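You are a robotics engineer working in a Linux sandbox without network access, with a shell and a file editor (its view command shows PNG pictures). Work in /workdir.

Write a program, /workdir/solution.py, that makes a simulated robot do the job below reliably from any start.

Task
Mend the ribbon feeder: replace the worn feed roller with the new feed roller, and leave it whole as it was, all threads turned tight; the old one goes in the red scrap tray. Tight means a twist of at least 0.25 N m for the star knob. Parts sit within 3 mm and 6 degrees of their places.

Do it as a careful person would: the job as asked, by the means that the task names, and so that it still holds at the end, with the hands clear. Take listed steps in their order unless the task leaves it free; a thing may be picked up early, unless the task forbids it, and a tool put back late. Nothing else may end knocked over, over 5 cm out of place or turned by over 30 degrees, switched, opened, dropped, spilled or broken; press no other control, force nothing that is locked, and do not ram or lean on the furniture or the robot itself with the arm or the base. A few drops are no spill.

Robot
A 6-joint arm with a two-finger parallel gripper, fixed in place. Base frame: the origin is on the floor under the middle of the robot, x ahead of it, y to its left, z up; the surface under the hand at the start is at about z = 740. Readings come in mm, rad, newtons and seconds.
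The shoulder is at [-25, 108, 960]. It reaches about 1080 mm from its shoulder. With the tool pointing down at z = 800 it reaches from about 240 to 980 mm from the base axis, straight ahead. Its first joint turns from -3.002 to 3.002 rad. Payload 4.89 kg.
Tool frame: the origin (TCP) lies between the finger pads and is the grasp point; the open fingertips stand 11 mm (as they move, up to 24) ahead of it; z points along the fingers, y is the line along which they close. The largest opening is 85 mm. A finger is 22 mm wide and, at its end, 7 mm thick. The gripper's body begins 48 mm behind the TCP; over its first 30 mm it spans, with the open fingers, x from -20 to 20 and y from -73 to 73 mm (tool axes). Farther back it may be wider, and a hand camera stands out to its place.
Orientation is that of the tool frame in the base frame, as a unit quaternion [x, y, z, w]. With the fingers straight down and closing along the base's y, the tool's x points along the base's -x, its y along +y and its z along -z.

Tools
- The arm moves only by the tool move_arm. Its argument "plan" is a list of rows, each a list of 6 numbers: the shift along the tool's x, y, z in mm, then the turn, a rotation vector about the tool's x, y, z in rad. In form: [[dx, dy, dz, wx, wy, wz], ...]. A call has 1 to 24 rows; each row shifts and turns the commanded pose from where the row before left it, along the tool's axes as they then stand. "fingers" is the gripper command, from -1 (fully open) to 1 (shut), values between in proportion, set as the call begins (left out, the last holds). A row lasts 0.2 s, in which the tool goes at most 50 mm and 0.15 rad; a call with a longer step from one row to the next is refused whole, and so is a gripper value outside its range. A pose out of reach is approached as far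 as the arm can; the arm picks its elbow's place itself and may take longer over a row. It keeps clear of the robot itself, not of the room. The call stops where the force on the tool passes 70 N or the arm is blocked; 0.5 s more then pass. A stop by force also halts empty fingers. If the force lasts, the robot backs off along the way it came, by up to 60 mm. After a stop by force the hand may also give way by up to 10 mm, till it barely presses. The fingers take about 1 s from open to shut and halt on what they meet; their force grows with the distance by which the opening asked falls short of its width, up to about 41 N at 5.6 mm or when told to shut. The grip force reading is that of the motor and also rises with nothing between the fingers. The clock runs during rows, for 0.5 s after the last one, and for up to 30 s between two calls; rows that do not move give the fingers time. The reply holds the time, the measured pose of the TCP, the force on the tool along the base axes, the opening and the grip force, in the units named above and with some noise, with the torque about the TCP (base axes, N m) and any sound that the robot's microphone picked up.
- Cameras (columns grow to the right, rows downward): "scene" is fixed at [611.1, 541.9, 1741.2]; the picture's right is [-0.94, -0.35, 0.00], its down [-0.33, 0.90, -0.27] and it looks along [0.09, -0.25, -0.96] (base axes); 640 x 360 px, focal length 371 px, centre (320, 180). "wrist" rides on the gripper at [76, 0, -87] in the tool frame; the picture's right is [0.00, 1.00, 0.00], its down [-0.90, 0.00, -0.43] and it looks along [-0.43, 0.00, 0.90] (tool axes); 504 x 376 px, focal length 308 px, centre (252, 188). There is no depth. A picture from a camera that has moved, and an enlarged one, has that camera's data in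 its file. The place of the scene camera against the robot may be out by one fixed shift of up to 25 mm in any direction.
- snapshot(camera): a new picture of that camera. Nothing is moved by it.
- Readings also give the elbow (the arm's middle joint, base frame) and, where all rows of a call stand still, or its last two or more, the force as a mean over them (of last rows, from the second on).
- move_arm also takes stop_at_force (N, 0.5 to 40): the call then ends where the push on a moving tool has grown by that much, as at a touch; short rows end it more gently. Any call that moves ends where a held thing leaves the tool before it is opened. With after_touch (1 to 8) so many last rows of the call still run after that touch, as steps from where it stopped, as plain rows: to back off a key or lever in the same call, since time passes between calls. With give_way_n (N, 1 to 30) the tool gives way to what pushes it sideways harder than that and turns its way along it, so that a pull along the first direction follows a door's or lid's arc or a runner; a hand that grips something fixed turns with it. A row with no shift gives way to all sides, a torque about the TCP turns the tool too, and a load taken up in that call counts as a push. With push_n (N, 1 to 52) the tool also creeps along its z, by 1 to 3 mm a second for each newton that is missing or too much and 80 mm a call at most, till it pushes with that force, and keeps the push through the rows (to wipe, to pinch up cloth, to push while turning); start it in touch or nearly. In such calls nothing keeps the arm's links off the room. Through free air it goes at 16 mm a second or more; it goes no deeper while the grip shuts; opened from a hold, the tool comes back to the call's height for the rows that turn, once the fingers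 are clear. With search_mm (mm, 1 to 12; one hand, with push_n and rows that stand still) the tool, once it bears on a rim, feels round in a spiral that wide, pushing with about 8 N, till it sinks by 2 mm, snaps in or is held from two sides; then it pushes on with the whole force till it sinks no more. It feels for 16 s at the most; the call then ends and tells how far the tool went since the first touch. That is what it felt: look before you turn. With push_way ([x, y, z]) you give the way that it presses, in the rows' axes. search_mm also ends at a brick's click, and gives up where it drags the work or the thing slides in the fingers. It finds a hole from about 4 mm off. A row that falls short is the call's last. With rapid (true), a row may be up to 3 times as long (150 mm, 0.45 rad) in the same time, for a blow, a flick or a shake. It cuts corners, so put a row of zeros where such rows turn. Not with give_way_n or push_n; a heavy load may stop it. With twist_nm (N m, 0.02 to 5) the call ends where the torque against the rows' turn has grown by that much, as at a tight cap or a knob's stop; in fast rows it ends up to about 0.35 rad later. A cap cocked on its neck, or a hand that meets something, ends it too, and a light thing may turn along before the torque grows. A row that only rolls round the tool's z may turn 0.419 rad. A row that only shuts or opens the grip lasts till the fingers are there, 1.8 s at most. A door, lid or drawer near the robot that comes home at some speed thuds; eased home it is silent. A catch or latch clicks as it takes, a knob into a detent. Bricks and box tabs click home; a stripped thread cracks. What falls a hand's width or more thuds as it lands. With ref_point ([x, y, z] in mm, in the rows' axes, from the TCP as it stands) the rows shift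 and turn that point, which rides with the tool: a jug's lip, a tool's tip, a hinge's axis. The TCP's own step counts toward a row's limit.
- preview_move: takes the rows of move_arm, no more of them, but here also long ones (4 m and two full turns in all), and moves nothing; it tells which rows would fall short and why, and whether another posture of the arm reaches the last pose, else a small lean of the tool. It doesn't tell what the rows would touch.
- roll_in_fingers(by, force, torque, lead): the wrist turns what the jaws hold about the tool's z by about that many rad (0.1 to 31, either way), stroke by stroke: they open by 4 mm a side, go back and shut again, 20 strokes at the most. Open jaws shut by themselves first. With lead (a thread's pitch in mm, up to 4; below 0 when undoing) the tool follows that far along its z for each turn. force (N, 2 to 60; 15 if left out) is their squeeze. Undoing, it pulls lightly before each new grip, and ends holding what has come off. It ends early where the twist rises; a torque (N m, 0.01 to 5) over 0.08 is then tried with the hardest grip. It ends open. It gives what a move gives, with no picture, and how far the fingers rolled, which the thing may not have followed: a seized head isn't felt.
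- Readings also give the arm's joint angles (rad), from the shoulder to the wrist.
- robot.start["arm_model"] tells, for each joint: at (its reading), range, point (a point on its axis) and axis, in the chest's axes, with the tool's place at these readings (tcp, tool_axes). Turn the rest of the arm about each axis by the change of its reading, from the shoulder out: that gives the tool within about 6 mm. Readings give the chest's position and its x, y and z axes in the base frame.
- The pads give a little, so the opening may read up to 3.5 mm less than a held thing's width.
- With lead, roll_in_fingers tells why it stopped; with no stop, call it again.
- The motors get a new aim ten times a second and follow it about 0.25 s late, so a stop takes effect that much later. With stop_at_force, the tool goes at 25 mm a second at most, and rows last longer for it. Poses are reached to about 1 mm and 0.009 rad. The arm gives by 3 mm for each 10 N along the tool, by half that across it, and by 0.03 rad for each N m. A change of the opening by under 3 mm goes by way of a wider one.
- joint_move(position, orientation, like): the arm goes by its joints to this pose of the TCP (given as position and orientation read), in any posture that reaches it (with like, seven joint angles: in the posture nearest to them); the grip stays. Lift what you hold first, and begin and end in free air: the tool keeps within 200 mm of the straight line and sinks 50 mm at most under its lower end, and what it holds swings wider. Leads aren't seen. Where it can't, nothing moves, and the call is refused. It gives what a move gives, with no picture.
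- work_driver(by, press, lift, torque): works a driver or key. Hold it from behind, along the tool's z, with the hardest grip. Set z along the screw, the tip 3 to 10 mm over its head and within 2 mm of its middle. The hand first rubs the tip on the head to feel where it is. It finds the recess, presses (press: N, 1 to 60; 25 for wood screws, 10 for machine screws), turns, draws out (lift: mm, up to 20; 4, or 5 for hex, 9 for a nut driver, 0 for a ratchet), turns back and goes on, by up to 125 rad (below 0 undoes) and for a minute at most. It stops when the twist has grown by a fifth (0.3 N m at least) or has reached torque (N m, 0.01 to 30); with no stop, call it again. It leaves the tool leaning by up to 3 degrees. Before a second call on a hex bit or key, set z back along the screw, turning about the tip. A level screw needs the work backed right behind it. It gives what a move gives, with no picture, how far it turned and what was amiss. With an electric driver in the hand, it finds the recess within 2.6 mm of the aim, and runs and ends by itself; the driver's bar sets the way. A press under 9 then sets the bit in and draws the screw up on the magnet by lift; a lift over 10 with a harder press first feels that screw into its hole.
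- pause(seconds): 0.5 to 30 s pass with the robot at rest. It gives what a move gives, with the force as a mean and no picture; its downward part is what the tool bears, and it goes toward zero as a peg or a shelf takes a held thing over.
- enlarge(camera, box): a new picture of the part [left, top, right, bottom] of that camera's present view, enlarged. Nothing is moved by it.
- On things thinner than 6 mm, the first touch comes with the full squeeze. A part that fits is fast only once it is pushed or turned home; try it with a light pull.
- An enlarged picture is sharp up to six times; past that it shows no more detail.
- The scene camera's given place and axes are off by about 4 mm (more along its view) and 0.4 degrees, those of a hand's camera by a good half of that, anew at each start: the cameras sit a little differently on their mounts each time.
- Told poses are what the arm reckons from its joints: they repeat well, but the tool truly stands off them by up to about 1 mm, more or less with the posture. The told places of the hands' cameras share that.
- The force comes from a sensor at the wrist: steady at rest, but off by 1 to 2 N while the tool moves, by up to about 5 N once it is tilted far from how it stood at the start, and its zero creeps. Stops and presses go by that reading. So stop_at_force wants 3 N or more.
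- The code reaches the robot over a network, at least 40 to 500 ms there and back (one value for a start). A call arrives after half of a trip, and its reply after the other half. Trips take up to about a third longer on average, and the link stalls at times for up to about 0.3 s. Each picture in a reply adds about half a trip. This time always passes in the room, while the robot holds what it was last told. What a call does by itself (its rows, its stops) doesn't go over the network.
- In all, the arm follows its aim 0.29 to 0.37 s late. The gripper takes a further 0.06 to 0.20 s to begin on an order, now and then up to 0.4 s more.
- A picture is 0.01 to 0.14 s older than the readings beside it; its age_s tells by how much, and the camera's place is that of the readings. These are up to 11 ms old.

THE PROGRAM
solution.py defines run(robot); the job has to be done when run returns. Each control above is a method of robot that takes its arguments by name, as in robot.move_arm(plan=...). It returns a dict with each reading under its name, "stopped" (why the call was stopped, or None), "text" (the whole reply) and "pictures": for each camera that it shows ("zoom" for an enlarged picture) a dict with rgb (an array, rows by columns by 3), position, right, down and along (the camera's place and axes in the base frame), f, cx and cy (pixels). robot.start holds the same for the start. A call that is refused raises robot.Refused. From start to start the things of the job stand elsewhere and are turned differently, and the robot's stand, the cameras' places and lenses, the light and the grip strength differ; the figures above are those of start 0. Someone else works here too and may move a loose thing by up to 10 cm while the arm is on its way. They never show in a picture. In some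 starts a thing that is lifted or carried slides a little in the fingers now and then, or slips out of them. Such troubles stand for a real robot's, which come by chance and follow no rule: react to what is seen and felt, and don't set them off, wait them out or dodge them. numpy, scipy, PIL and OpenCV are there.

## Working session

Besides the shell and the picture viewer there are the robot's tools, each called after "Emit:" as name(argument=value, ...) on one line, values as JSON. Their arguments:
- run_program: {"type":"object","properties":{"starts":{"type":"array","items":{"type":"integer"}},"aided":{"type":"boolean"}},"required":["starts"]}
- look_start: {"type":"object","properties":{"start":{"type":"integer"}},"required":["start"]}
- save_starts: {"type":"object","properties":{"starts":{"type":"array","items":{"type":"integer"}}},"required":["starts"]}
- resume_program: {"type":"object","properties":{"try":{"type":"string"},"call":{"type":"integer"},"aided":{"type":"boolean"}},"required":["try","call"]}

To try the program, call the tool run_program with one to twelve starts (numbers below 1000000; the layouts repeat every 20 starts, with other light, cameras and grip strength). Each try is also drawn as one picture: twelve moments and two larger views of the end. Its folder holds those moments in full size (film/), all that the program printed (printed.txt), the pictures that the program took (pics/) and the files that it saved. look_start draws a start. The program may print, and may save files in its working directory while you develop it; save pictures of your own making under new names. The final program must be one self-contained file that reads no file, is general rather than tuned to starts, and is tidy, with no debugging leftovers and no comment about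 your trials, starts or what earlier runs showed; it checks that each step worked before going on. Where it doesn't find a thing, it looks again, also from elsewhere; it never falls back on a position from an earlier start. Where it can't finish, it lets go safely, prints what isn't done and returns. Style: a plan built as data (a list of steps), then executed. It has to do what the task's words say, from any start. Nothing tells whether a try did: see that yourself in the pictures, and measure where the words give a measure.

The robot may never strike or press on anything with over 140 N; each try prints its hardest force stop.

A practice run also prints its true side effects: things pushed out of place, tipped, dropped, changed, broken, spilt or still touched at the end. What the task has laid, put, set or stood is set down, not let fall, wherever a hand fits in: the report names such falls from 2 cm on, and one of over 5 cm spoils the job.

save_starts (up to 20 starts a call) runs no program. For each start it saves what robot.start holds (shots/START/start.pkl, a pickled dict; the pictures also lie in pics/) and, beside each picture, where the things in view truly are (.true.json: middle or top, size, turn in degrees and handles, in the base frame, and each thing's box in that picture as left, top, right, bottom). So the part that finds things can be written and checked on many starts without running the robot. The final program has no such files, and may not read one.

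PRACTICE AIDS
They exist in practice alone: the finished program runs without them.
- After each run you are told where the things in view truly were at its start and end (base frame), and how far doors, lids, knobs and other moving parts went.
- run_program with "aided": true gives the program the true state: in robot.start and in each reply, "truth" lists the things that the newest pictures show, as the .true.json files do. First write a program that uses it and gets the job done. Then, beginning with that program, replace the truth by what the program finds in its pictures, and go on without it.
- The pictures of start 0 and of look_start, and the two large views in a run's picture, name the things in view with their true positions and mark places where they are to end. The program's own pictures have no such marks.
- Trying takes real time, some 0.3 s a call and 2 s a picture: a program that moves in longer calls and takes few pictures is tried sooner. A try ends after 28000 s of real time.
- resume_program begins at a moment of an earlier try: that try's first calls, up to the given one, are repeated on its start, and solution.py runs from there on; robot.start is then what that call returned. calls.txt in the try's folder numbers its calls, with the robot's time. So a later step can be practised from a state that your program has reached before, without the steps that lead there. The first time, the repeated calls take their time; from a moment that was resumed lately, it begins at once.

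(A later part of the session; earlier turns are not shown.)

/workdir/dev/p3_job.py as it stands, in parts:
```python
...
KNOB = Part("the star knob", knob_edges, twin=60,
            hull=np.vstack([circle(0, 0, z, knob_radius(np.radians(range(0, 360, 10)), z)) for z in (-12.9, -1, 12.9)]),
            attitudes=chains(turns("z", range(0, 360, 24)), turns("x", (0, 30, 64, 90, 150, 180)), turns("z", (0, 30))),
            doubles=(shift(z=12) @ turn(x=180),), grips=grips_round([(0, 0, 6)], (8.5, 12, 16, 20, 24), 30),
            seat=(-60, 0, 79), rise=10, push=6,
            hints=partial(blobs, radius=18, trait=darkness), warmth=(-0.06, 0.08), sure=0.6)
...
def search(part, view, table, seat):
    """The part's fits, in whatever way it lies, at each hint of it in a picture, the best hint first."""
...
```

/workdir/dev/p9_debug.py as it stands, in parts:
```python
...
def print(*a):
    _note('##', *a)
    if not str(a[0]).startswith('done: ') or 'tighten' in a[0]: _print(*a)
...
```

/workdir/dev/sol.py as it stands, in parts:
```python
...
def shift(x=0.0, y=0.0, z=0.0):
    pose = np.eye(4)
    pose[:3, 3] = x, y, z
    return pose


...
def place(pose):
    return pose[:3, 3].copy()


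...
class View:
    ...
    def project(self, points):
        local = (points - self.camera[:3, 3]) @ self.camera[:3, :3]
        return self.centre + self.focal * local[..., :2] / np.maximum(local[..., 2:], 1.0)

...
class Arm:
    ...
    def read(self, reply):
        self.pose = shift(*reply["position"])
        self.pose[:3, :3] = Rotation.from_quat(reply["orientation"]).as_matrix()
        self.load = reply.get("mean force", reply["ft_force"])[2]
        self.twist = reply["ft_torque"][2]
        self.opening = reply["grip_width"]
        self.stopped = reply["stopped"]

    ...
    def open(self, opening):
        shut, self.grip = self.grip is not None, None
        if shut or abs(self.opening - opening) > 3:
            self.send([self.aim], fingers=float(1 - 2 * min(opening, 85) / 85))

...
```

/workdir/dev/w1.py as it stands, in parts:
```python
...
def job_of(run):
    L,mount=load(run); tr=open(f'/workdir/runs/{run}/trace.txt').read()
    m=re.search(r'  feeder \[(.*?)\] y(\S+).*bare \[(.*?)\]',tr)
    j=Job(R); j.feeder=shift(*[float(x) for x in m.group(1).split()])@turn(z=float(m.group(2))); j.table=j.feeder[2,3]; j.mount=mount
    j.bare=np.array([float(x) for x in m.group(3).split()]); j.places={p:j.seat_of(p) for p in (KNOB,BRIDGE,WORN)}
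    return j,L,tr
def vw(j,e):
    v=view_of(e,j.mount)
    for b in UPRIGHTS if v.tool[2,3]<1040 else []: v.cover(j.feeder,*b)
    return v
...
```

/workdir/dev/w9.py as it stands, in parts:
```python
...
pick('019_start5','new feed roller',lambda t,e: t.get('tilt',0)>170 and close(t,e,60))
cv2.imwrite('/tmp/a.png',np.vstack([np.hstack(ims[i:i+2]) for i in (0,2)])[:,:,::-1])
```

```bash
cd /workdir; grep -v "^[0-9]* t \|PIC\|^  fit\|^> l\|^< l" runs/021_start5/trace.txt | cut -c1-200 | head -120
```

```text
> calibrate
  feeder [679.6 369.3 739.9] y90.2 t0.0 mount [-1.32  2.73 -0.12  0.01  0.04  0.11] bare [149.66 148.13 131.93]
## done: find the feeder
> seek the star knob
  search 22.4s | 0.73 [875.5 353.9 783.8] y4.9 t93.1 | 0.72 [997.2 388.6 754.2] y121.2 t40.4 | 0.71 [966.2 460.3 782. ] y92.8 t41.7 | 0.70 [998.6 422.9 753.3] y100.8 t43.3
  search 21.7s | 0.93 [540.9 215.2 752. ] y-173.4 t64.6 | 0.83 [908.4 475.  755.1] y-150.4 t79.0 | 0.72 [722.7 370.  756.7] y135.2 t48.1 | 0.72 [907.9 394.9 786.6] y94.5 t35.6
  located [540.5 215.1 756.4] y-173.6 t64.3
## done: unscrew the star knob and set it aside
> seek the bridge
  search 5.2s | 0.99 [735.9 367.5 760.3] y-77.0 t61.9 | 0.99 [728.5 365.7 762.5] y103.2 t92.7 | 0.77 [879.8 336.8 817.2] y178.0 t64.2
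  located [727.  364.9 767. ] y105.1 t89.4
> free_spots the bridge
> best_grip the bridge
  grip spin -30 skew 90 d 26.6 w 12.0 strain 5.3 tooltilt 29
> straddle the bridge
> set_down
> easiest
  easiest [551.5 398.9 777.2] y90.2 t39.9 strain 0.4 tooltilt 50
> check_grip
< check_grip False
  in_hand [-26.7  -0.7   4.8] [-87.6 -23.6 -23.3] skew 89.9 at [551.1 398.8 867.2] y90.4 t40.0
> easiest
  easiest [551.5 398.9 777.2] y90.2 t39.9 strain 0.4 tooltilt 50
> seek the bridge
  search 4.6s | 1.00 [552.6 401.5 746.6] y85.2 t1.5 | 0.80 [907.9 482.2 789.5] y-169.9 t50.2 | 0.75 [823.  650.6 756.7] y-88.7 t60.8
  located [553.1 401.8 745.9] y85.3 t0.0
## done: lift off the bridge and set it aside
> seek the worn roller
  search 3.7s | 0.89 [649.7 656.1 758.7] y-120.0 t1.2 | 0.68 [1166.8  436.3  754.8] y71.4 t30.5 | 0.55 [638.6 542.4 787.1] y-175.8 t58.5
  located [650.  654.4 756.9] y-48.0 t0.0
> tray_in
< tray_in True
> free_spots the worn roller
> best_grip the worn roller
  grip spin 138 skew 0 d 14.0 w 49.8 strain 2.0 tooltilt 0
> straddle the worn roller
> easiest
  easiest [650.3 654.3 760.9] y-59.7 t0.0 strain 0.4 tooltilt 0
> check_grip
< check_grip True
  in_hand [-0.1  0.1  9.9] [  0.4   0.4 138. ] skew 0.4 at [651.4 654.3 851.2] y-59.4 t0.5
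> tray_in
< tray_in True
  located [650.6 654.5 756.9] y-60.0 t0.0
## done: put the worn roller in the scrap tray
> seek the new roller
  search 6.5s | 1.00 [679.2 385.3 776.6] y-77.8 t1.1 | 0.60 [610.2 584.1 783.1] y-177.2 t60.0 | 0.57 [686.  591.9 785.2] y74.5 t64.8
  located [679.7 385.4 773.5] y-149.8 t0.0
## done: put the new roller on the shaft
  located [552.9 401.5 745.9] y85.3 t0.0
> free_spots the bridge
> best_grip the bridge
  grip spin -0 skew 0 d 20.5 w 30.0 strain 0.6 tooltilt 0
> straddle the bridge
> easiest
  easiest [679.6 369.3 799.9] y90.2 t0.0 strain 2.2 tooltilt 0
> thread_on
> check_grip
< check_grip True
  in_hand [ 0.4  0.2 20.7] [ 0.2 -0.3 -0.1] skew 0.3 at [679.4 369.  836.2] y90.1 t0.3
> check_grip
< check_grip True
  in_hand [ 0.1  0.4 20.5] [ 0.3 -0.4 -0.1] skew 0.4 at [680.3 369.5 800.2] y90.1 t0.4
  located [680.2 369.5 799.9] y90.1 t0.0
## done: put the bridge back on its pins
  located [540.1 215.  756.5] y-173.7 t64.8
> free_spots the star knob
> best_grip the star knob
  grip spin 90 skew 30 d 17.5 w 39.9 strain 3.1 tooltilt 35
> straddle the star knob
## screw the star knob back on: the star knob sits askew in the fingers
> set_down
> easiest
  easiest [554.9 290.9 752.8] y-149.8 t0.0 strain 0.8 tooltilt 30
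> check_grip
< check_grip True
  in_hand [-1.3 -1.  17.5] [-23.7 -23.2  88.3] skew 29.9 at [554.  291.2 843.7] y-150.0 t0.2
> easiest
  easiest [554.9 290.9 752.8] y-149.8 t0.0 strain 0.8 tooltilt 30
  located [555.4 290.7 752.8] y-150.0 t0.0
> free_spots the star knob
> best_grip the star knob
  grip spin 120 skew 0 d 14.5 w 35.5 strain 0.5 tooltilt 0
> straddle the star knob
> start_thread
> thread_on
> check_grip
< check_grip True
  in_hand [-0.3  0.8 14.9] [ -0.1   0.1 119.8] skew 0.1 at [679.6 308.7 842.6] y15.4 t0.2
> check_grip
< check_grip True
  in_hand [-0.2  0.8 14.8] [ -0.    0.2 119.8] skew 0.1 at [680.4 309.  842.3] y15.4 t0.3
> check_grip
< check_grip True
  in_hand [-0.   0.4 14.8] [ -0.    0.2 119.8] skew 0.2 at [679.4 309.7 826.3] y14.9 t0.2
  located [679.1 309.  825.3] y135.0 t0.0
> run_down
> straddle the star knob
  located [679.7 309.5 818.6] y129.6 t0.0
## done: screw the star knob back on
  located [679.4 309.6 818.4] y129.6 t0.0
> straddle the star knob
  located [679.5 309.7 818.1] y168.1 t0.0
## done: tighten the star knob
```

Emit:
run_program(starts=[26,27,28,29,30,31,32,33,34,35,36,37], aided=true)

```text
start 26: the program ran to its end; ended at 542 s after 262 calls; force stops 0; side effects: none; picture: runs/022_start26/film.png
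truly, at the start (base frame, mm): new feed roller middle [649.0, 95.0, 757.0], turned -108.0 degrees; roller bridge middle [730.0, 270.0, 800.0], turned -90.0 degrees; star knob middle [730.0, 210.0, 819.0], turned -90.0 degrees; worn feed roller middle [730.0, 287.0, 773.0], turned -90.0 degrees; red scrap tray top [700.0, 555.0, 744.0], turned -90.0 degrees
truly, at the end (base frame, mm): new feed roller middle [730.0, 287.0, 773.0], turned -49.0 degrees; roller bridge middle [731.0, 270.0, 800.0], turned -90.0 degrees; star knob middle [730.0, 210.0, 819.0], turned -144.0 degrees; worn feed roller middle [700.0, 555.0, 761.0], turned -86.0 degrees; red scrap tray top [700.0, 555.0, 744.0], turned -90.0 degrees
done: tighten the star knob

start 27: the program ran to its end; ended at 567 s after 262 calls; force stops 0; side effects: none; picture: runs/022_start27/film.png
truly, at the start (base frame, mm): new feed roller middle [587.0, 29.0, 757.0], turned 20.0 degrees; roller bridge middle [630.0, 270.0, 800.0], turned -90.0 degrees; star knob middle [630.0, 210.0, 819.0], turned -90.0 degrees; worn feed roller middle [630.0, 287.0, 773.0], turned -90.0 degrees; red scrap tray top [600.0, 555.0, 744.0], turned -90.0 degrees
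truly, at the end (base frame, mm): new feed roller middle [630.0, 287.0, 773.0], turned 104.0 degrees; roller bridge middle [630.0, 270.0, 800.0], turned -90.0 degrees; star knob middle [630.0, 210.0, 819.0], turned -145.0 degrees; worn feed roller middle [600.0, 556.0, 761.0], turned -90.0 degrees; red scrap tray top [600.0, 555.0, 744.0], turned -90.0 degrees; leaflet middle [938.0, 279.0, 873.0], turned -88.0 degrees
done: tighten the star knob

start 28: the program ran to its end; ended at 522 s after 262 calls; force stops 0; side effects: none; picture: runs/022_start28/film.png
truly, at the start (base frame, mm): new feed roller middle [477.0, 221.0, 757.0], turned -132.0 degrees; roller bridge middle [680.0, 320.0, 800.0], turned -90.0 degrees; star knob middle [680.0, 260.0, 819.0], turned -90.0 degrees; worn feed roller middle [680.0, 337.0, 773.0], turned -90.0 degrees; red scrap tray top [650.0, 605.0, 744.0], turned -90.0 degrees; scrap tray middle [650.0, 605.0, 755.0], turned -90.0 degrees
truly, at the end (base frame, mm): new feed roller middle [680.0, 337.0, 773.0], turned -72.0 degrees; roller bridge middle [680.0, 321.0, 800.0], turned -90.0 degrees; star knob middle [680.0, 260.0, 819.0], turned -139.0 degrees; worn feed roller middle [650.0, 606.0, 761.0], turned -84.0 degrees; red scrap tray top [650.0, 605.0, 744.0], turned -90.0 degrees; leaflet middle [1008.0, 355.0, 873.0], turned -78.0 degrees
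done: tighten the star knob

start 29: the program ran to its end; ended at 520 s after 257 calls; force stops 0; side effects: none; picture: runs/022_start29/film.png
truly, at the start (base frame, mm): new feed roller middle [821.0, 440.0, 757.0], turned 21.0 degrees; roller bridge middle [680.0, 370.0, 800.0], turned -90.0 degrees; star knob middle [680.0, 310.0, 819.0], turned -90.0 degrees; worn feed roller middle [680.0, 387.0, 773.0], turned -90.0 degrees; red scrap tray top [650.0, 655.0, 744.0], turned -90.0 degrees
truly, at the end (base frame, mm): new feed roller middle [680.0, 387.0, 773.0], turned 87.0 degrees; roller bridge middle [680.0, 370.0, 800.0], turned -90.0 degrees; star knob middle [680.0, 310.0, 819.0], turned -136.0 degrees; worn feed roller middle [651.0, 656.0, 761.0], turned -90.0 degrees; red scrap tray top [650.0, 655.0, 744.0], turned -90.0 degrees; leaflet middle [989.0, 369.0, 873.0], turned -83.0 degrees
done: tighten the star knob

start 30: the program ran to its end; ended at 498 s after 258 calls; force stops 0; side effects: none; picture: runs/022_start30/film.png
truly, at the start (base frame, mm): new feed roller middle [540.0, 117.0, 757.0], turned 0.0 degrees; roller bridge middle [580.0, 270.0, 800.0], turned -90.0 degrees; star knob middle [580.0, 210.0, 819.0], turned -90.0 degrees; worn feed roller middle [580.0, 287.0, 773.0], turned -90.0 degrees; red scrap tray top [550.0, 555.0, 744.0], turned -90.0 degrees
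truly, at the end (base frame, mm): new feed roller middle [580.0, 286.0, 773.0], turned -30.0 degrees; roller bridge middle [580.0, 270.0, 800.0], turned -90.0 degrees; star knob middle [580.0, 210.0, 819.0], turned -141.0 degrees; worn feed roller middle [550.0, 556.0, 761.0], turned -90.0 degrees; red scrap tray top [550.0, 555.0, 744.0], turned -90.0 degrees; leaflet middle [888.0, 407.0, 873.0], turned -81.0 degrees
done: tighten the star knob

start 31: the program ran to its end; ended at 520 s after 262 calls; force stops 0; side effects: none; picture: runs/022_start31/film.png
truly, at the start (base frame, mm): new feed roller middle [709.0, -41.0, 757.0], turned -153.0 degrees; roller bridge middle [780.0, 270.0, 800.0], turned -90.0 degrees; star knob middle [780.0, 210.0, 819.0], turned -90.0 degrees; worn feed roller middle [780.0, 287.0, 773.0], turned -90.0 degrees; red scrap tray top [750.0, 555.0, 744.0], turned -90.0 degrees
truly, at the end (base frame, mm): new feed roller middle [780.0, 287.0, 773.0], turned -70.0 degrees; roller bridge middle [781.0, 270.0, 800.0], turned -90.0 degrees; star knob middle [780.0, 210.0, 819.0], turned -141.0 degrees; worn feed roller middle [751.0, 555.0, 761.0], turned -85.0 degrees; red scrap tray top [750.0, 555.0, 744.0], turned -90.0 degrees; leaflet middle [1116.0, 272.0, 873.0], turned -73.0 degrees
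done: tighten the star knob

start 32: the program ran to its end; ended at 547 s after 258 calls; force stops 0; side effects: none; picture: runs/022_start32/film.png
truly, at the start (base frame, mm): new feed roller middle [683.0, 145.0, 757.0], turned 65.0 degrees; roller bridge middle [730.0, 320.0, 800.0], turned -90.0 degrees; star knob middle [730.0, 260.0, 819.0], turned -90.0 degrees; worn feed roller middle [730.0, 337.0, 773.0], turned -90.0 degrees; red scrap tray top [700.0, 605.0, 744.0], turned -90.0 degrees
truly, at the end (base frame, mm): new feed roller middle [730.0, 336.0, 773.0], turned 22.0 degrees; roller bridge middle [731.0, 320.0, 800.0], turned -90.0 degrees; star knob middle [730.0, 260.0, 819.0], turned -138.0 degrees; worn feed roller middle [701.0, 605.0, 761.0], turned -86.0 degrees; red scrap tray top [700.0, 605.0, 744.0], turned -90.0 degrees; leaflet middle [1051.0, 326.0, 873.0], turned -78.0 degrees
done: tighten the star knob

start 33: the program ran to its end; ended at 510 s after 264 calls; force stops 0; side effects: none; picture: runs/022_start33/film.png
truly, at the start (base frame, mm): new feed roller middle [620.0, 389.0, 757.0], turned 117.0 degrees; roller bridge middle [730.0, 370.0, 800.0], turned -90.0 degrees; star knob middle [730.0, 310.0, 819.0], turned -90.0 degrees; worn feed roller middle [730.0, 387.0, 773.0], turned -90.0 degrees; red scrap tray top [700.0, 655.0, 744.0], turned -90.0 degrees
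truly, at the end (base frame, mm): new feed roller middle [730.0, 387.0, 773.0], turned 177.0 degrees; roller bridge middle [730.0, 370.0, 800.0], turned -90.0 degrees; star knob middle [730.0, 310.0, 819.0], turned -131.0 degrees; worn feed roller middle [701.0, 637.0, 761.0], turned -86.0 degrees; red scrap tray top [700.0, 655.0, 744.0], turned -90.0 degrees; leaflet middle [994.0, 521.0, 873.0], turned -84.0 degrees
done: tighten the star knob

start 34: the program ran to its end; ended at 536 s after 260 calls; force stops 0; side effects: none; picture: runs/022_start34/film.png
truly, at the start (base frame, mm): new feed roller middle [585.0, 34.0, 757.0], turned -28.0 degrees; roller bridge middle [730.0, 220.0, 800.0], turned -90.0 degrees; star knob middle [730.0, 160.0, 819.0], turned -90.0 degrees; worn feed roller middle [730.0, 237.0, 773.0], turned -90.0 degrees; red scrap tray top [700.0, 505.0, 744.0], turned -90.0 degrees
truly, at the end (base frame, mm): new feed roller middle [730.0, 237.0, 773.0], turned 56.0 degrees; roller bridge middle [731.0, 220.0, 800.0], turned -90.0 degrees; star knob middle [730.0, 160.0, 819.0], turned -149.0 degrees; worn feed roller middle [701.0, 505.0, 761.0], turned -90.0 degrees; red scrap tray top [700.0, 505.0, 744.0], turned -90.0 degrees; leaflet middle [984.0, 185.0, 873.0], turned -70.0 degrees
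done: tighten the star knob

start 35: the program ran to its end; ended at 560 s after 288 calls; force stops 0; side effects: none; picture: runs/022_start35/film.png
truly, at the start (base frame, mm): new feed roller middle [596.0, -89.0, 757.0], turned -57.0 degrees; roller bridge middle [630.0, 220.0, 800.0], turned -90.0 degrees; star knob middle [630.0, 160.0, 819.0], turned -90.0 degrees; worn feed roller middle [630.0, 237.0, 773.0], turned -90.0 degrees; red scrap tray top [600.0, 505.0, 744.0], turned -90.0 degrees
truly, at the end (base frame, mm): new feed roller middle [630.0, 236.0, 773.0], turned -120.0 degrees; roller bridge middle [630.0, 220.0, 800.0], turned -90.0 degrees; star knob middle [630.0, 160.0, 819.0], turned -153.0 degrees; worn feed roller middle [600.0, 506.0, 761.0], turned -90.0 degrees; red scrap tray top [600.0, 505.0, 744.0], turned -90.0 degrees; leaflet middle [913.0, 390.0, 873.0], turned -85.0 degrees
put the new roller on the shaft: the new roller is no longer where it was
done: tighten the star knob

start 36: the program ran to its end; ended at 620 s after 299 calls; force stops 0; side effects: none; picture: runs/022_start36/film.png
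truly, at the start (base frame, mm): new feed roller middle [612.0, 64.0, 757.0], turned -33.0 degrees; roller bridge middle [730.0, 270.0, 800.0], turned -90.0 degrees; star knob middle [730.0, 210.0, 819.0], turned -90.0 degrees; worn feed roller middle [730.0, 287.0, 773.0], turned -90.0 degrees; red scrap tray top [700.0, 555.0, 744.0], turned -90.0 degrees; scrap tray middle [700.0, 555.0, 755.0], turned -90.0 degrees
truly, at the end (base frame, mm): new feed roller middle [730.0, 287.0, 773.0], turned 63.0 degrees; roller bridge middle [730.0, 270.0, 800.0], turned -90.0 degrees; star knob middle [730.0, 210.0, 819.0], turned -84.0 degrees; worn feed roller middle [700.0, 556.0, 761.0], turned -90.0 degrees; red scrap tray top [700.0, 555.0, 744.0], turned -90.0 degrees; leaflet middle [1063.0, 293.0, 873.0], turned -100.0 degrees
screw the star knob back on: the part slipped out of the fingers
done: tighten the star knob

start 37: the program ran to its end; ended at 543 s after 266 calls; force stops 0; side effects: none; picture: runs/022_start37/film.png
truly, at the start (base frame, mm): new feed roller middle [721.0, 70.0, 757.0], turned -21.0 degrees; roller bridge middle [780.0, 320.0, 800.0], turned -90.0 degrees; star knob middle [780.0, 260.0, 819.0], turned -90.0 degrees; worn feed roller middle [780.0, 337.0, 773.0], turned -90.0 degrees; red scrap tray top [750.0, 605.0, 744.0], turned -90.0 degrees
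truly, at the end (base frame, mm): new feed roller middle [780.0, 337.0, 773.0], turned 62.0 degrees; roller bridge middle [781.0, 320.0, 800.0], turned -90.0 degrees; star knob middle [780.0, 260.0, 819.0], turned -142.0 degrees; worn feed roller middle [751.0, 587.0, 761.0], turned -90.0 degrees; red scrap tray top [750.0, 605.0, 744.0], turned -90.0 degrees; leaflet middle [1116.0, 232.0, 873.0], turned -74.0 degrees
done: tighten the star knob
```

```bash
cd /workdir; for d in runs/022_start*; do echo -n "$d: "; python3 - "$d" <<'EOF'
import re,sys
L=open(sys.argv[1]+'/trace.txt').read().split('\n')
i=max(k for k,l in enumerate(L) if l.startswith('## done: screw'))
T=[float(re.search(r' T (\S+)',l).group(1)) for l in L[i:] if re.match(r'\d+ t ',l)]
F=[[float(x) for x in re.search(r' F \[(.*?)\]',l).group(1).split(',')] for l in L if re.match(r'\d+ t ',l)]
import numpy as np
print('twists',T[-8:],'max|F| %.1f'%np.linalg.norm(F,axis=1).max(), set(re.findall(r"\('(?:sound|heard)[^)]*\)",'\n'.join(L))))
EOF
done; grep -n -B14 -A32 "slipped out" runs/022_start36/trace.txt | cut -c1-190
```

```text
runs/022_start26: twists [0.43, 0.53, 0.64, 0.75, -0.02, -0.04, -0.03, -0.02] max|F| 10.5 set()
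runs/022_start27: twists [0.47, 0.43, 0.59, 0.64, 0.0, -0.02, -0.01, -0.03] max|F| 11.5 set()
runs/022_start28: twists [0.35, 0.4, 0.64, 0.61, -0.01, -0.01, -0.01, -0.01] max|F| 10.9 set()
runs/022_start29: twists [0.58, 0.49, 0.74, 0.88, -0.01, -0.01, -0.01, -0.02] max|F| 11.2 set()
runs/022_start30: twists [0.57, 0.54, 0.6, 0.68, 0.0, -0.01, -0.01, -0.01] max|F| 11.9 set()
runs/022_start31: twists [0.4, 0.44, 0.6, 0.65, 0.02, 0.02, 0.02, 0.02] max|F| 10.3 set()
runs/022_start32: twists [0.44, 0.46, 0.66, 0.63, 0.02, -0.03, -0.03, 0.0] max|F| 10.5 set()
runs/022_start33: twists [0.32, 0.48, 0.6, 0.62, 0.0, 0.0, -0.02, 0.0] max|F| 10.1 set()
runs/022_start34: twists [0.4, 0.48, 0.57, 0.75, 0.01, -0.01, -0.02, -0.01] max|F| 10.8 set()
runs/022_start35: twists [0.64, 0.57, 0.75, 0.69, 0.03, 0.01, 0.0, 0.03] max|F| 10.4 set()
runs/022_start36: twists [0.49, 0.53, 0.59, 0.85, 0.0, -0.01, -0.02, 0.0] max|F| 9.2 {"('heard', 'thud')"}
runs/022_start37: twists [0.51, 0.51, 0.71, 0.72, 0.0, -0.02, -0.02, -0.01] max|F| 13.1 set()
360-182 t 372.5 4 {'stop_at_force': 6} [604.5, 179.8, 796.6] y30.1 t0.0 j-25 F [-0.8, 0.6, 1.2] T 0.0 w 55.2  
361-183 PIC 46 wrist
362-  fit knob_edges 0.87 [604.6 179.5 753.1] y150.3 t0.0 moved [ 0.2  0.  -0.4]
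363-184 t 374.7 2 {'stop_at_force': 6} [604.7, 180.0, 767.6] y30.1 t0.1 j-25 F [0.0, 0.5, 1.4] T 0.01 w 55.2  
364-185 PIC 47 wrist
365-  fit knob_edges 0.89 [604.7 179.6 753.4] y150.3 t0.1 moved [ 0.1  0.2 -0.1]
366-186 t 376.5 1 {'fingers': 1.0} [604.6, 180.0, 767.6] y30.1 t0.0 j-25 F [-0.54, 0.5, 1.76] T 0.0 w 33.6  
367-> start_thread
368-> lift
369-187 t 380.9 5 {'stop_at_force': 12} [604.3, 179.8, 857.1] y30.1 t0.1 j-25 F [-0.4, 1.3, 0.4] T 0.0 w 33.6  
370-> thread_on
371-> lift
372-188 t 381.9 1 {'stop_at_force': 12} [604.2, 179.8, 857.0] y30.1 t0.0 j-25 F [-0.41, 1.19, 0.38] T -0.01 w 33.6  
373-189 t 384.4 14  [686.6, 199.7, 857.7] y92.6 t0.3 j-87 F [0.6, 1.2, 0.4] T -0.01 w 0.0 stopped in row 10: the held thing left the tool; the commanded pose is now the measured on [('heard'
374:## screw the star knob back on: the part slipped out of the fingers
375-> let_go
376-190 t 385.8 1 {'fingers': 0.58} [686.2, 199.5, 857.7] y92.3 t0.3 j-86 F [-0.06, 0.91, 0.64] T 0.0 w 17.9  
377-191 t 387.1 2  [686.0, 199.4, 875.5] y92.3 t0.3 j-86 F [-0.9, 2.0, 0.6] T -0.01 w 17.9  
378-> locate the star knob
379-192 t 389.1 6  [686.6, 199.5, 917.9] y92.3 t0.3 j-86 F [-0.7, 1.3, 0.6] T -0.01 w 17.9  
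380-193 PIC 48 wrist
381-> seek the star knob
382-194 t 393.9 19  [686.4, 199.4, 1060.9] y5.5 t0.1 j0 F [-0.43, 0.65, 0.51] T -0.02 w 17.9  
383-195 t 395.9 1 {'fingers': -1.0} [686.4, 199.4, 1060.9] y5.6 t0.1 j0 F [-0.13, 1.01, 0.65] T -0.01 w 85.1  
384-196 PIC 49 wrist
385-  search 19.6s | 0.81 [1020.8  223.7  756.9] y-175.2 t84.0 | 0.71 [722.8 343.1 817.4] y-162.0 t63.1 | 0.67 [1031.2  110.8  753.5] y-11.9 t89.0 | 0.65 [715.3 314.9 757. ] y90.8 t72.6
386-197 t 418.0 8  [890.4, 112.7, 1060.0] y5.0 t0.1 j-7 F [-0.46, 0.87, 1.86] T -0.01 w 85.1  
387-198 PIC 50 wrist
388-  fit knob_edges 0.57 [996.8 221.3 785.6] y-176.3 t82.0 moved [-0.  -0.6  6. ]
389-  fit knob_edges 0.51 [999.3 233.1 780.1] y179.9 t93.5 moved [-1.6 -0.5  3.4]
390-  fit knob_edges 0.45 [993.1 220.1 789. ] y-175.7 t83.9 moved [ 2.1  0.  -2.2]
391-  fit knob_edges 0.43 [993.3 220.1 788.9] y-175.7 t83.9 moved [ 2.7  1.3 -1.2]
392-  fit knob_edges 0.51 [940.7 225.7 845.4] y-175.4 t97.2 moved [ 2.9 -0.6  5.2]
393-  fit knob_edges 0.57 [996.5 221.3 785.8] y-176.1 t82.2 moved [-3.2  0.5  2.6]
394-  fit knob_edges 0.53 [997.3 233.4 783.5] y-177.5 t97.3 moved [-0.1  0.9 -3. ]
395-199 t 421.7 12  [734.8, 440.8, 1060.2] y16.7 t0.3 j7 F [-0.6, 1.46, 1.47] T -0.01 w 85.1  
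396-200 PIC 51 wrist
397-  fit knob_edges 0.44 [720.9 339.9 822.9] y-167.8 t65.2 moved [-0.1 -0.9  0.2]
398-  fit knob_edges 0.45 [719.9 347.5 834.5] y-170.0 t114.4 moved [ 0.8 -1.2  1.4]
399-201 t 425.5 14  [898.8, 16.4, 1060.1] y-1.3 t0.1 j-7 F [-0.42, 0.76, 1.46] T -0.01 w 85.1  
400-202 PIC 52 wrist
401-203 t 429.2 13  [496.9, 139.1, 1061.0] y0.6 t0.2 j0 F [-0.88, 1.21, 0.73] T -0.01 w 85.1  
402-204 PIC 53 wrist
403-  search 15.9s | 0.70 [643.3 189.8 755.9] y-66.9 t29.1 | 0.66 [903.  127.5 754.9] y75.4 t37.8 | 0.65 [905.9 148.8 755.5] y99.0 t37.8 | 0.65 [844.7 247.7 815.5] y75.0 t37.9
404-205 t 447.7 8  [675.0, 283.3, 1060.5] y5.4 t0.3 j8 F [0.14, 1.09, 1.1] T -0.01 w 85.1  
405-206 PIC 54 wrist
406-  fit knob_edges 0.70 [644.  190.6 754.4] y-59.5 t15.8 moved [-0.8  0.4  1. ]
```

View /workdir/runs/022_start36/film.png

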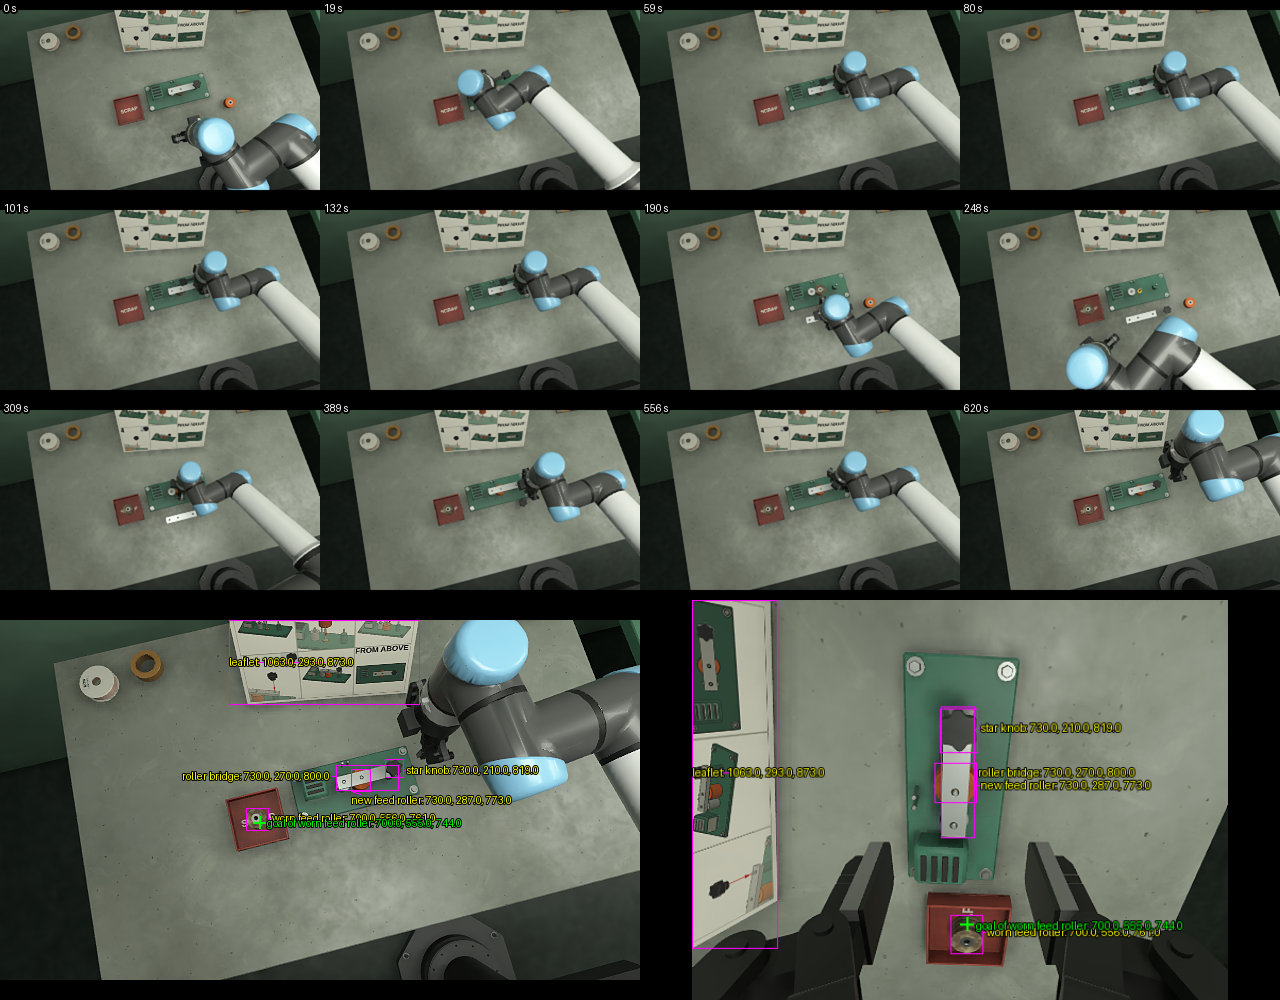

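```bash
cd /workdir; sed -n '406,440p' runs/022_start36/trace.txt | cut -c1-170; cat > dev/x3.py <<'EOF'
from w2 import *
j,L,tr=job_of('022_start36'); ims=[]
for i in (48,49,50,53):
    e=L[i]; v=vw(j,e)
    t=[t for t in e['truth'] if t['name']=='star knob']
    print(i,[(x['centre'],x.get('tilt'),x['yaw']) for x in t])
    im=e['pic']['rgb'].copy()
    if i>48:
        for k,h in enumerate(KNOB.hints(v,shift(*place(v.tool)[:2],j.table+30),450)[:12]):
            p=v.project(place(h)).astype(int); cv2.putText(im,str(k),(int(p[0])+8,int(p[1])),0,.4,(255,0,0))
    ims.append(cv2.resize(im,None,fx=1.5,fy=1.5))
cv2.imwrite('/tmp/a.png',np.vstack([np.hstack(ims[:2]),np.hstack(ims[2:])])[:,:,::-1])
EOF
python3 dev/x3.py
```

```text
  fit knob_edges 0.70 [644.  190.6 754.4] y-59.5 t15.8 moved [-0.8  0.4  1. ]
  fit knob_edges 0.44 [640.5 189.9 764.9] y-59.8 t159.5 moved [ 1.5 -0.4  1. ]
  fit knob_edges 0.70 [644.  190.8 754.4] y-59.4 t16.5 moved [-2.2  0.5  1. ]
  fit knob_edges 0.46 [640.4 189.9 765.4] y-59.7 t160.4 moved [0.1 0.2 1.5]
207 t 451.2 12  [643.7, 190.9, 875.4] y5.4 t0.0 j0 F [0.45, 1.03, 1.29] T -0.01 w 85.1  
208 PIC 55 wrist
  fit knob_edges 0.91 [642.3 190.  752.6] y-60.2 t1.8 moved [ 0.3 -0.6 -1.8]
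  located [642.3 190.  753.5] y-60.2 t0.0
> free_spots the star knob
209 t 454.4 11  [604.6, 179.6, 1060.4] y4.9 t0.1 j-0 F [-0.38, 0.81, 1.02] T -0.01 w 85.1  
210 PIC 56 wrist
> best_grip the star knob
  grip spin 60 skew 0 d 14.5 w 35.5 strain 0.1 tooltilt 0
> straddle the star knob
211 t 456.5 1 {'fingers': -0.31} [604.7, 179.7, 1060.4] y4.9 t0.1 j-0 F [-0.01, 0.71, 1.25] T 0.0 w 55.2  
212 t 459.1 9  [642.5, 190.4, 875.7] y-0.1 t0.1 j6 F [-0.17, 1.23, 1.04] T 0.0 w 55.2  
213 t 463.1 4 {'stop_at_force': 6} [641.7, 190.5, 796.2] y-0.1 t0.1 j6 F [-0.4, 0.7, 1.3] T 0.01 w 55.2  
214 PIC 57 wrist
  fit knob_edges 0.89 [641.8 190.1 753.1] y-60.2 t0.1 moved [-0.5  0.1 -0.4]
215 t 465.2 2 {'stop_at_force': 6} [642.1, 190.4, 768.2] y-0.1 t0.2 j6 F [-0.2, 0.2, 1.6] T 0.0 w 55.2  
216 PIC 58 wrist
  fit knob_edges 0.79 [641.7 190.  753.7] y-60.3 t0.1 moved [-0.1 -0.   0.2]
  fit knob_edges 0.77 [641.6 190.  753.8] y-60.4 t0.3 moved [-0.1  0.   0.1]
217 t 467.0 1 {'fingers': 1.0} [642.1, 190.4, 768.2] y-0.1 t0.1 j6 F [-0.21, 0.55, 1.74] T 0.0 w 33.6  
> start_thread
> lift
218 t 471.4 5 {'stop_at_force': 12} [641.3, 190.7, 858.1] y-0.1 t0.1 j6 F [-0.4, 1.2, 0.7] T -0.01 w 33.6  
> thread_on
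> lift
219 t 472.4 1 {'stop_at_force': 12} [641.3, 190.7, 857.9] y-0.1 t0.1 j6 F [-0.43, 1.37, 0.74] T 0.0 w 33.6  
220 t 476.9 18  [728.3, 210.4, 858.4] y125.2 t0.5 j-119 F [-0.44, 1.45, 0.44] T -0.02 w 33.6  
> check_grip
221 PIC 59 wrist
  fit knob_edges 0.93 [727.4 210.4 837.3] y65.3 t0.5 moved [-1.4  0.  -6.4]
< check_grip True
48 [([643.0, 190.0, 753.0], 0, 180.0)]
49 [([643.0, 190.0, 753.0], 0, 180.0)]
50 [([643.0, 190.0, 753.0], 0, 180.0)]
53 [([643.0, 190.0, 753.0], 0, 180.0)]
```

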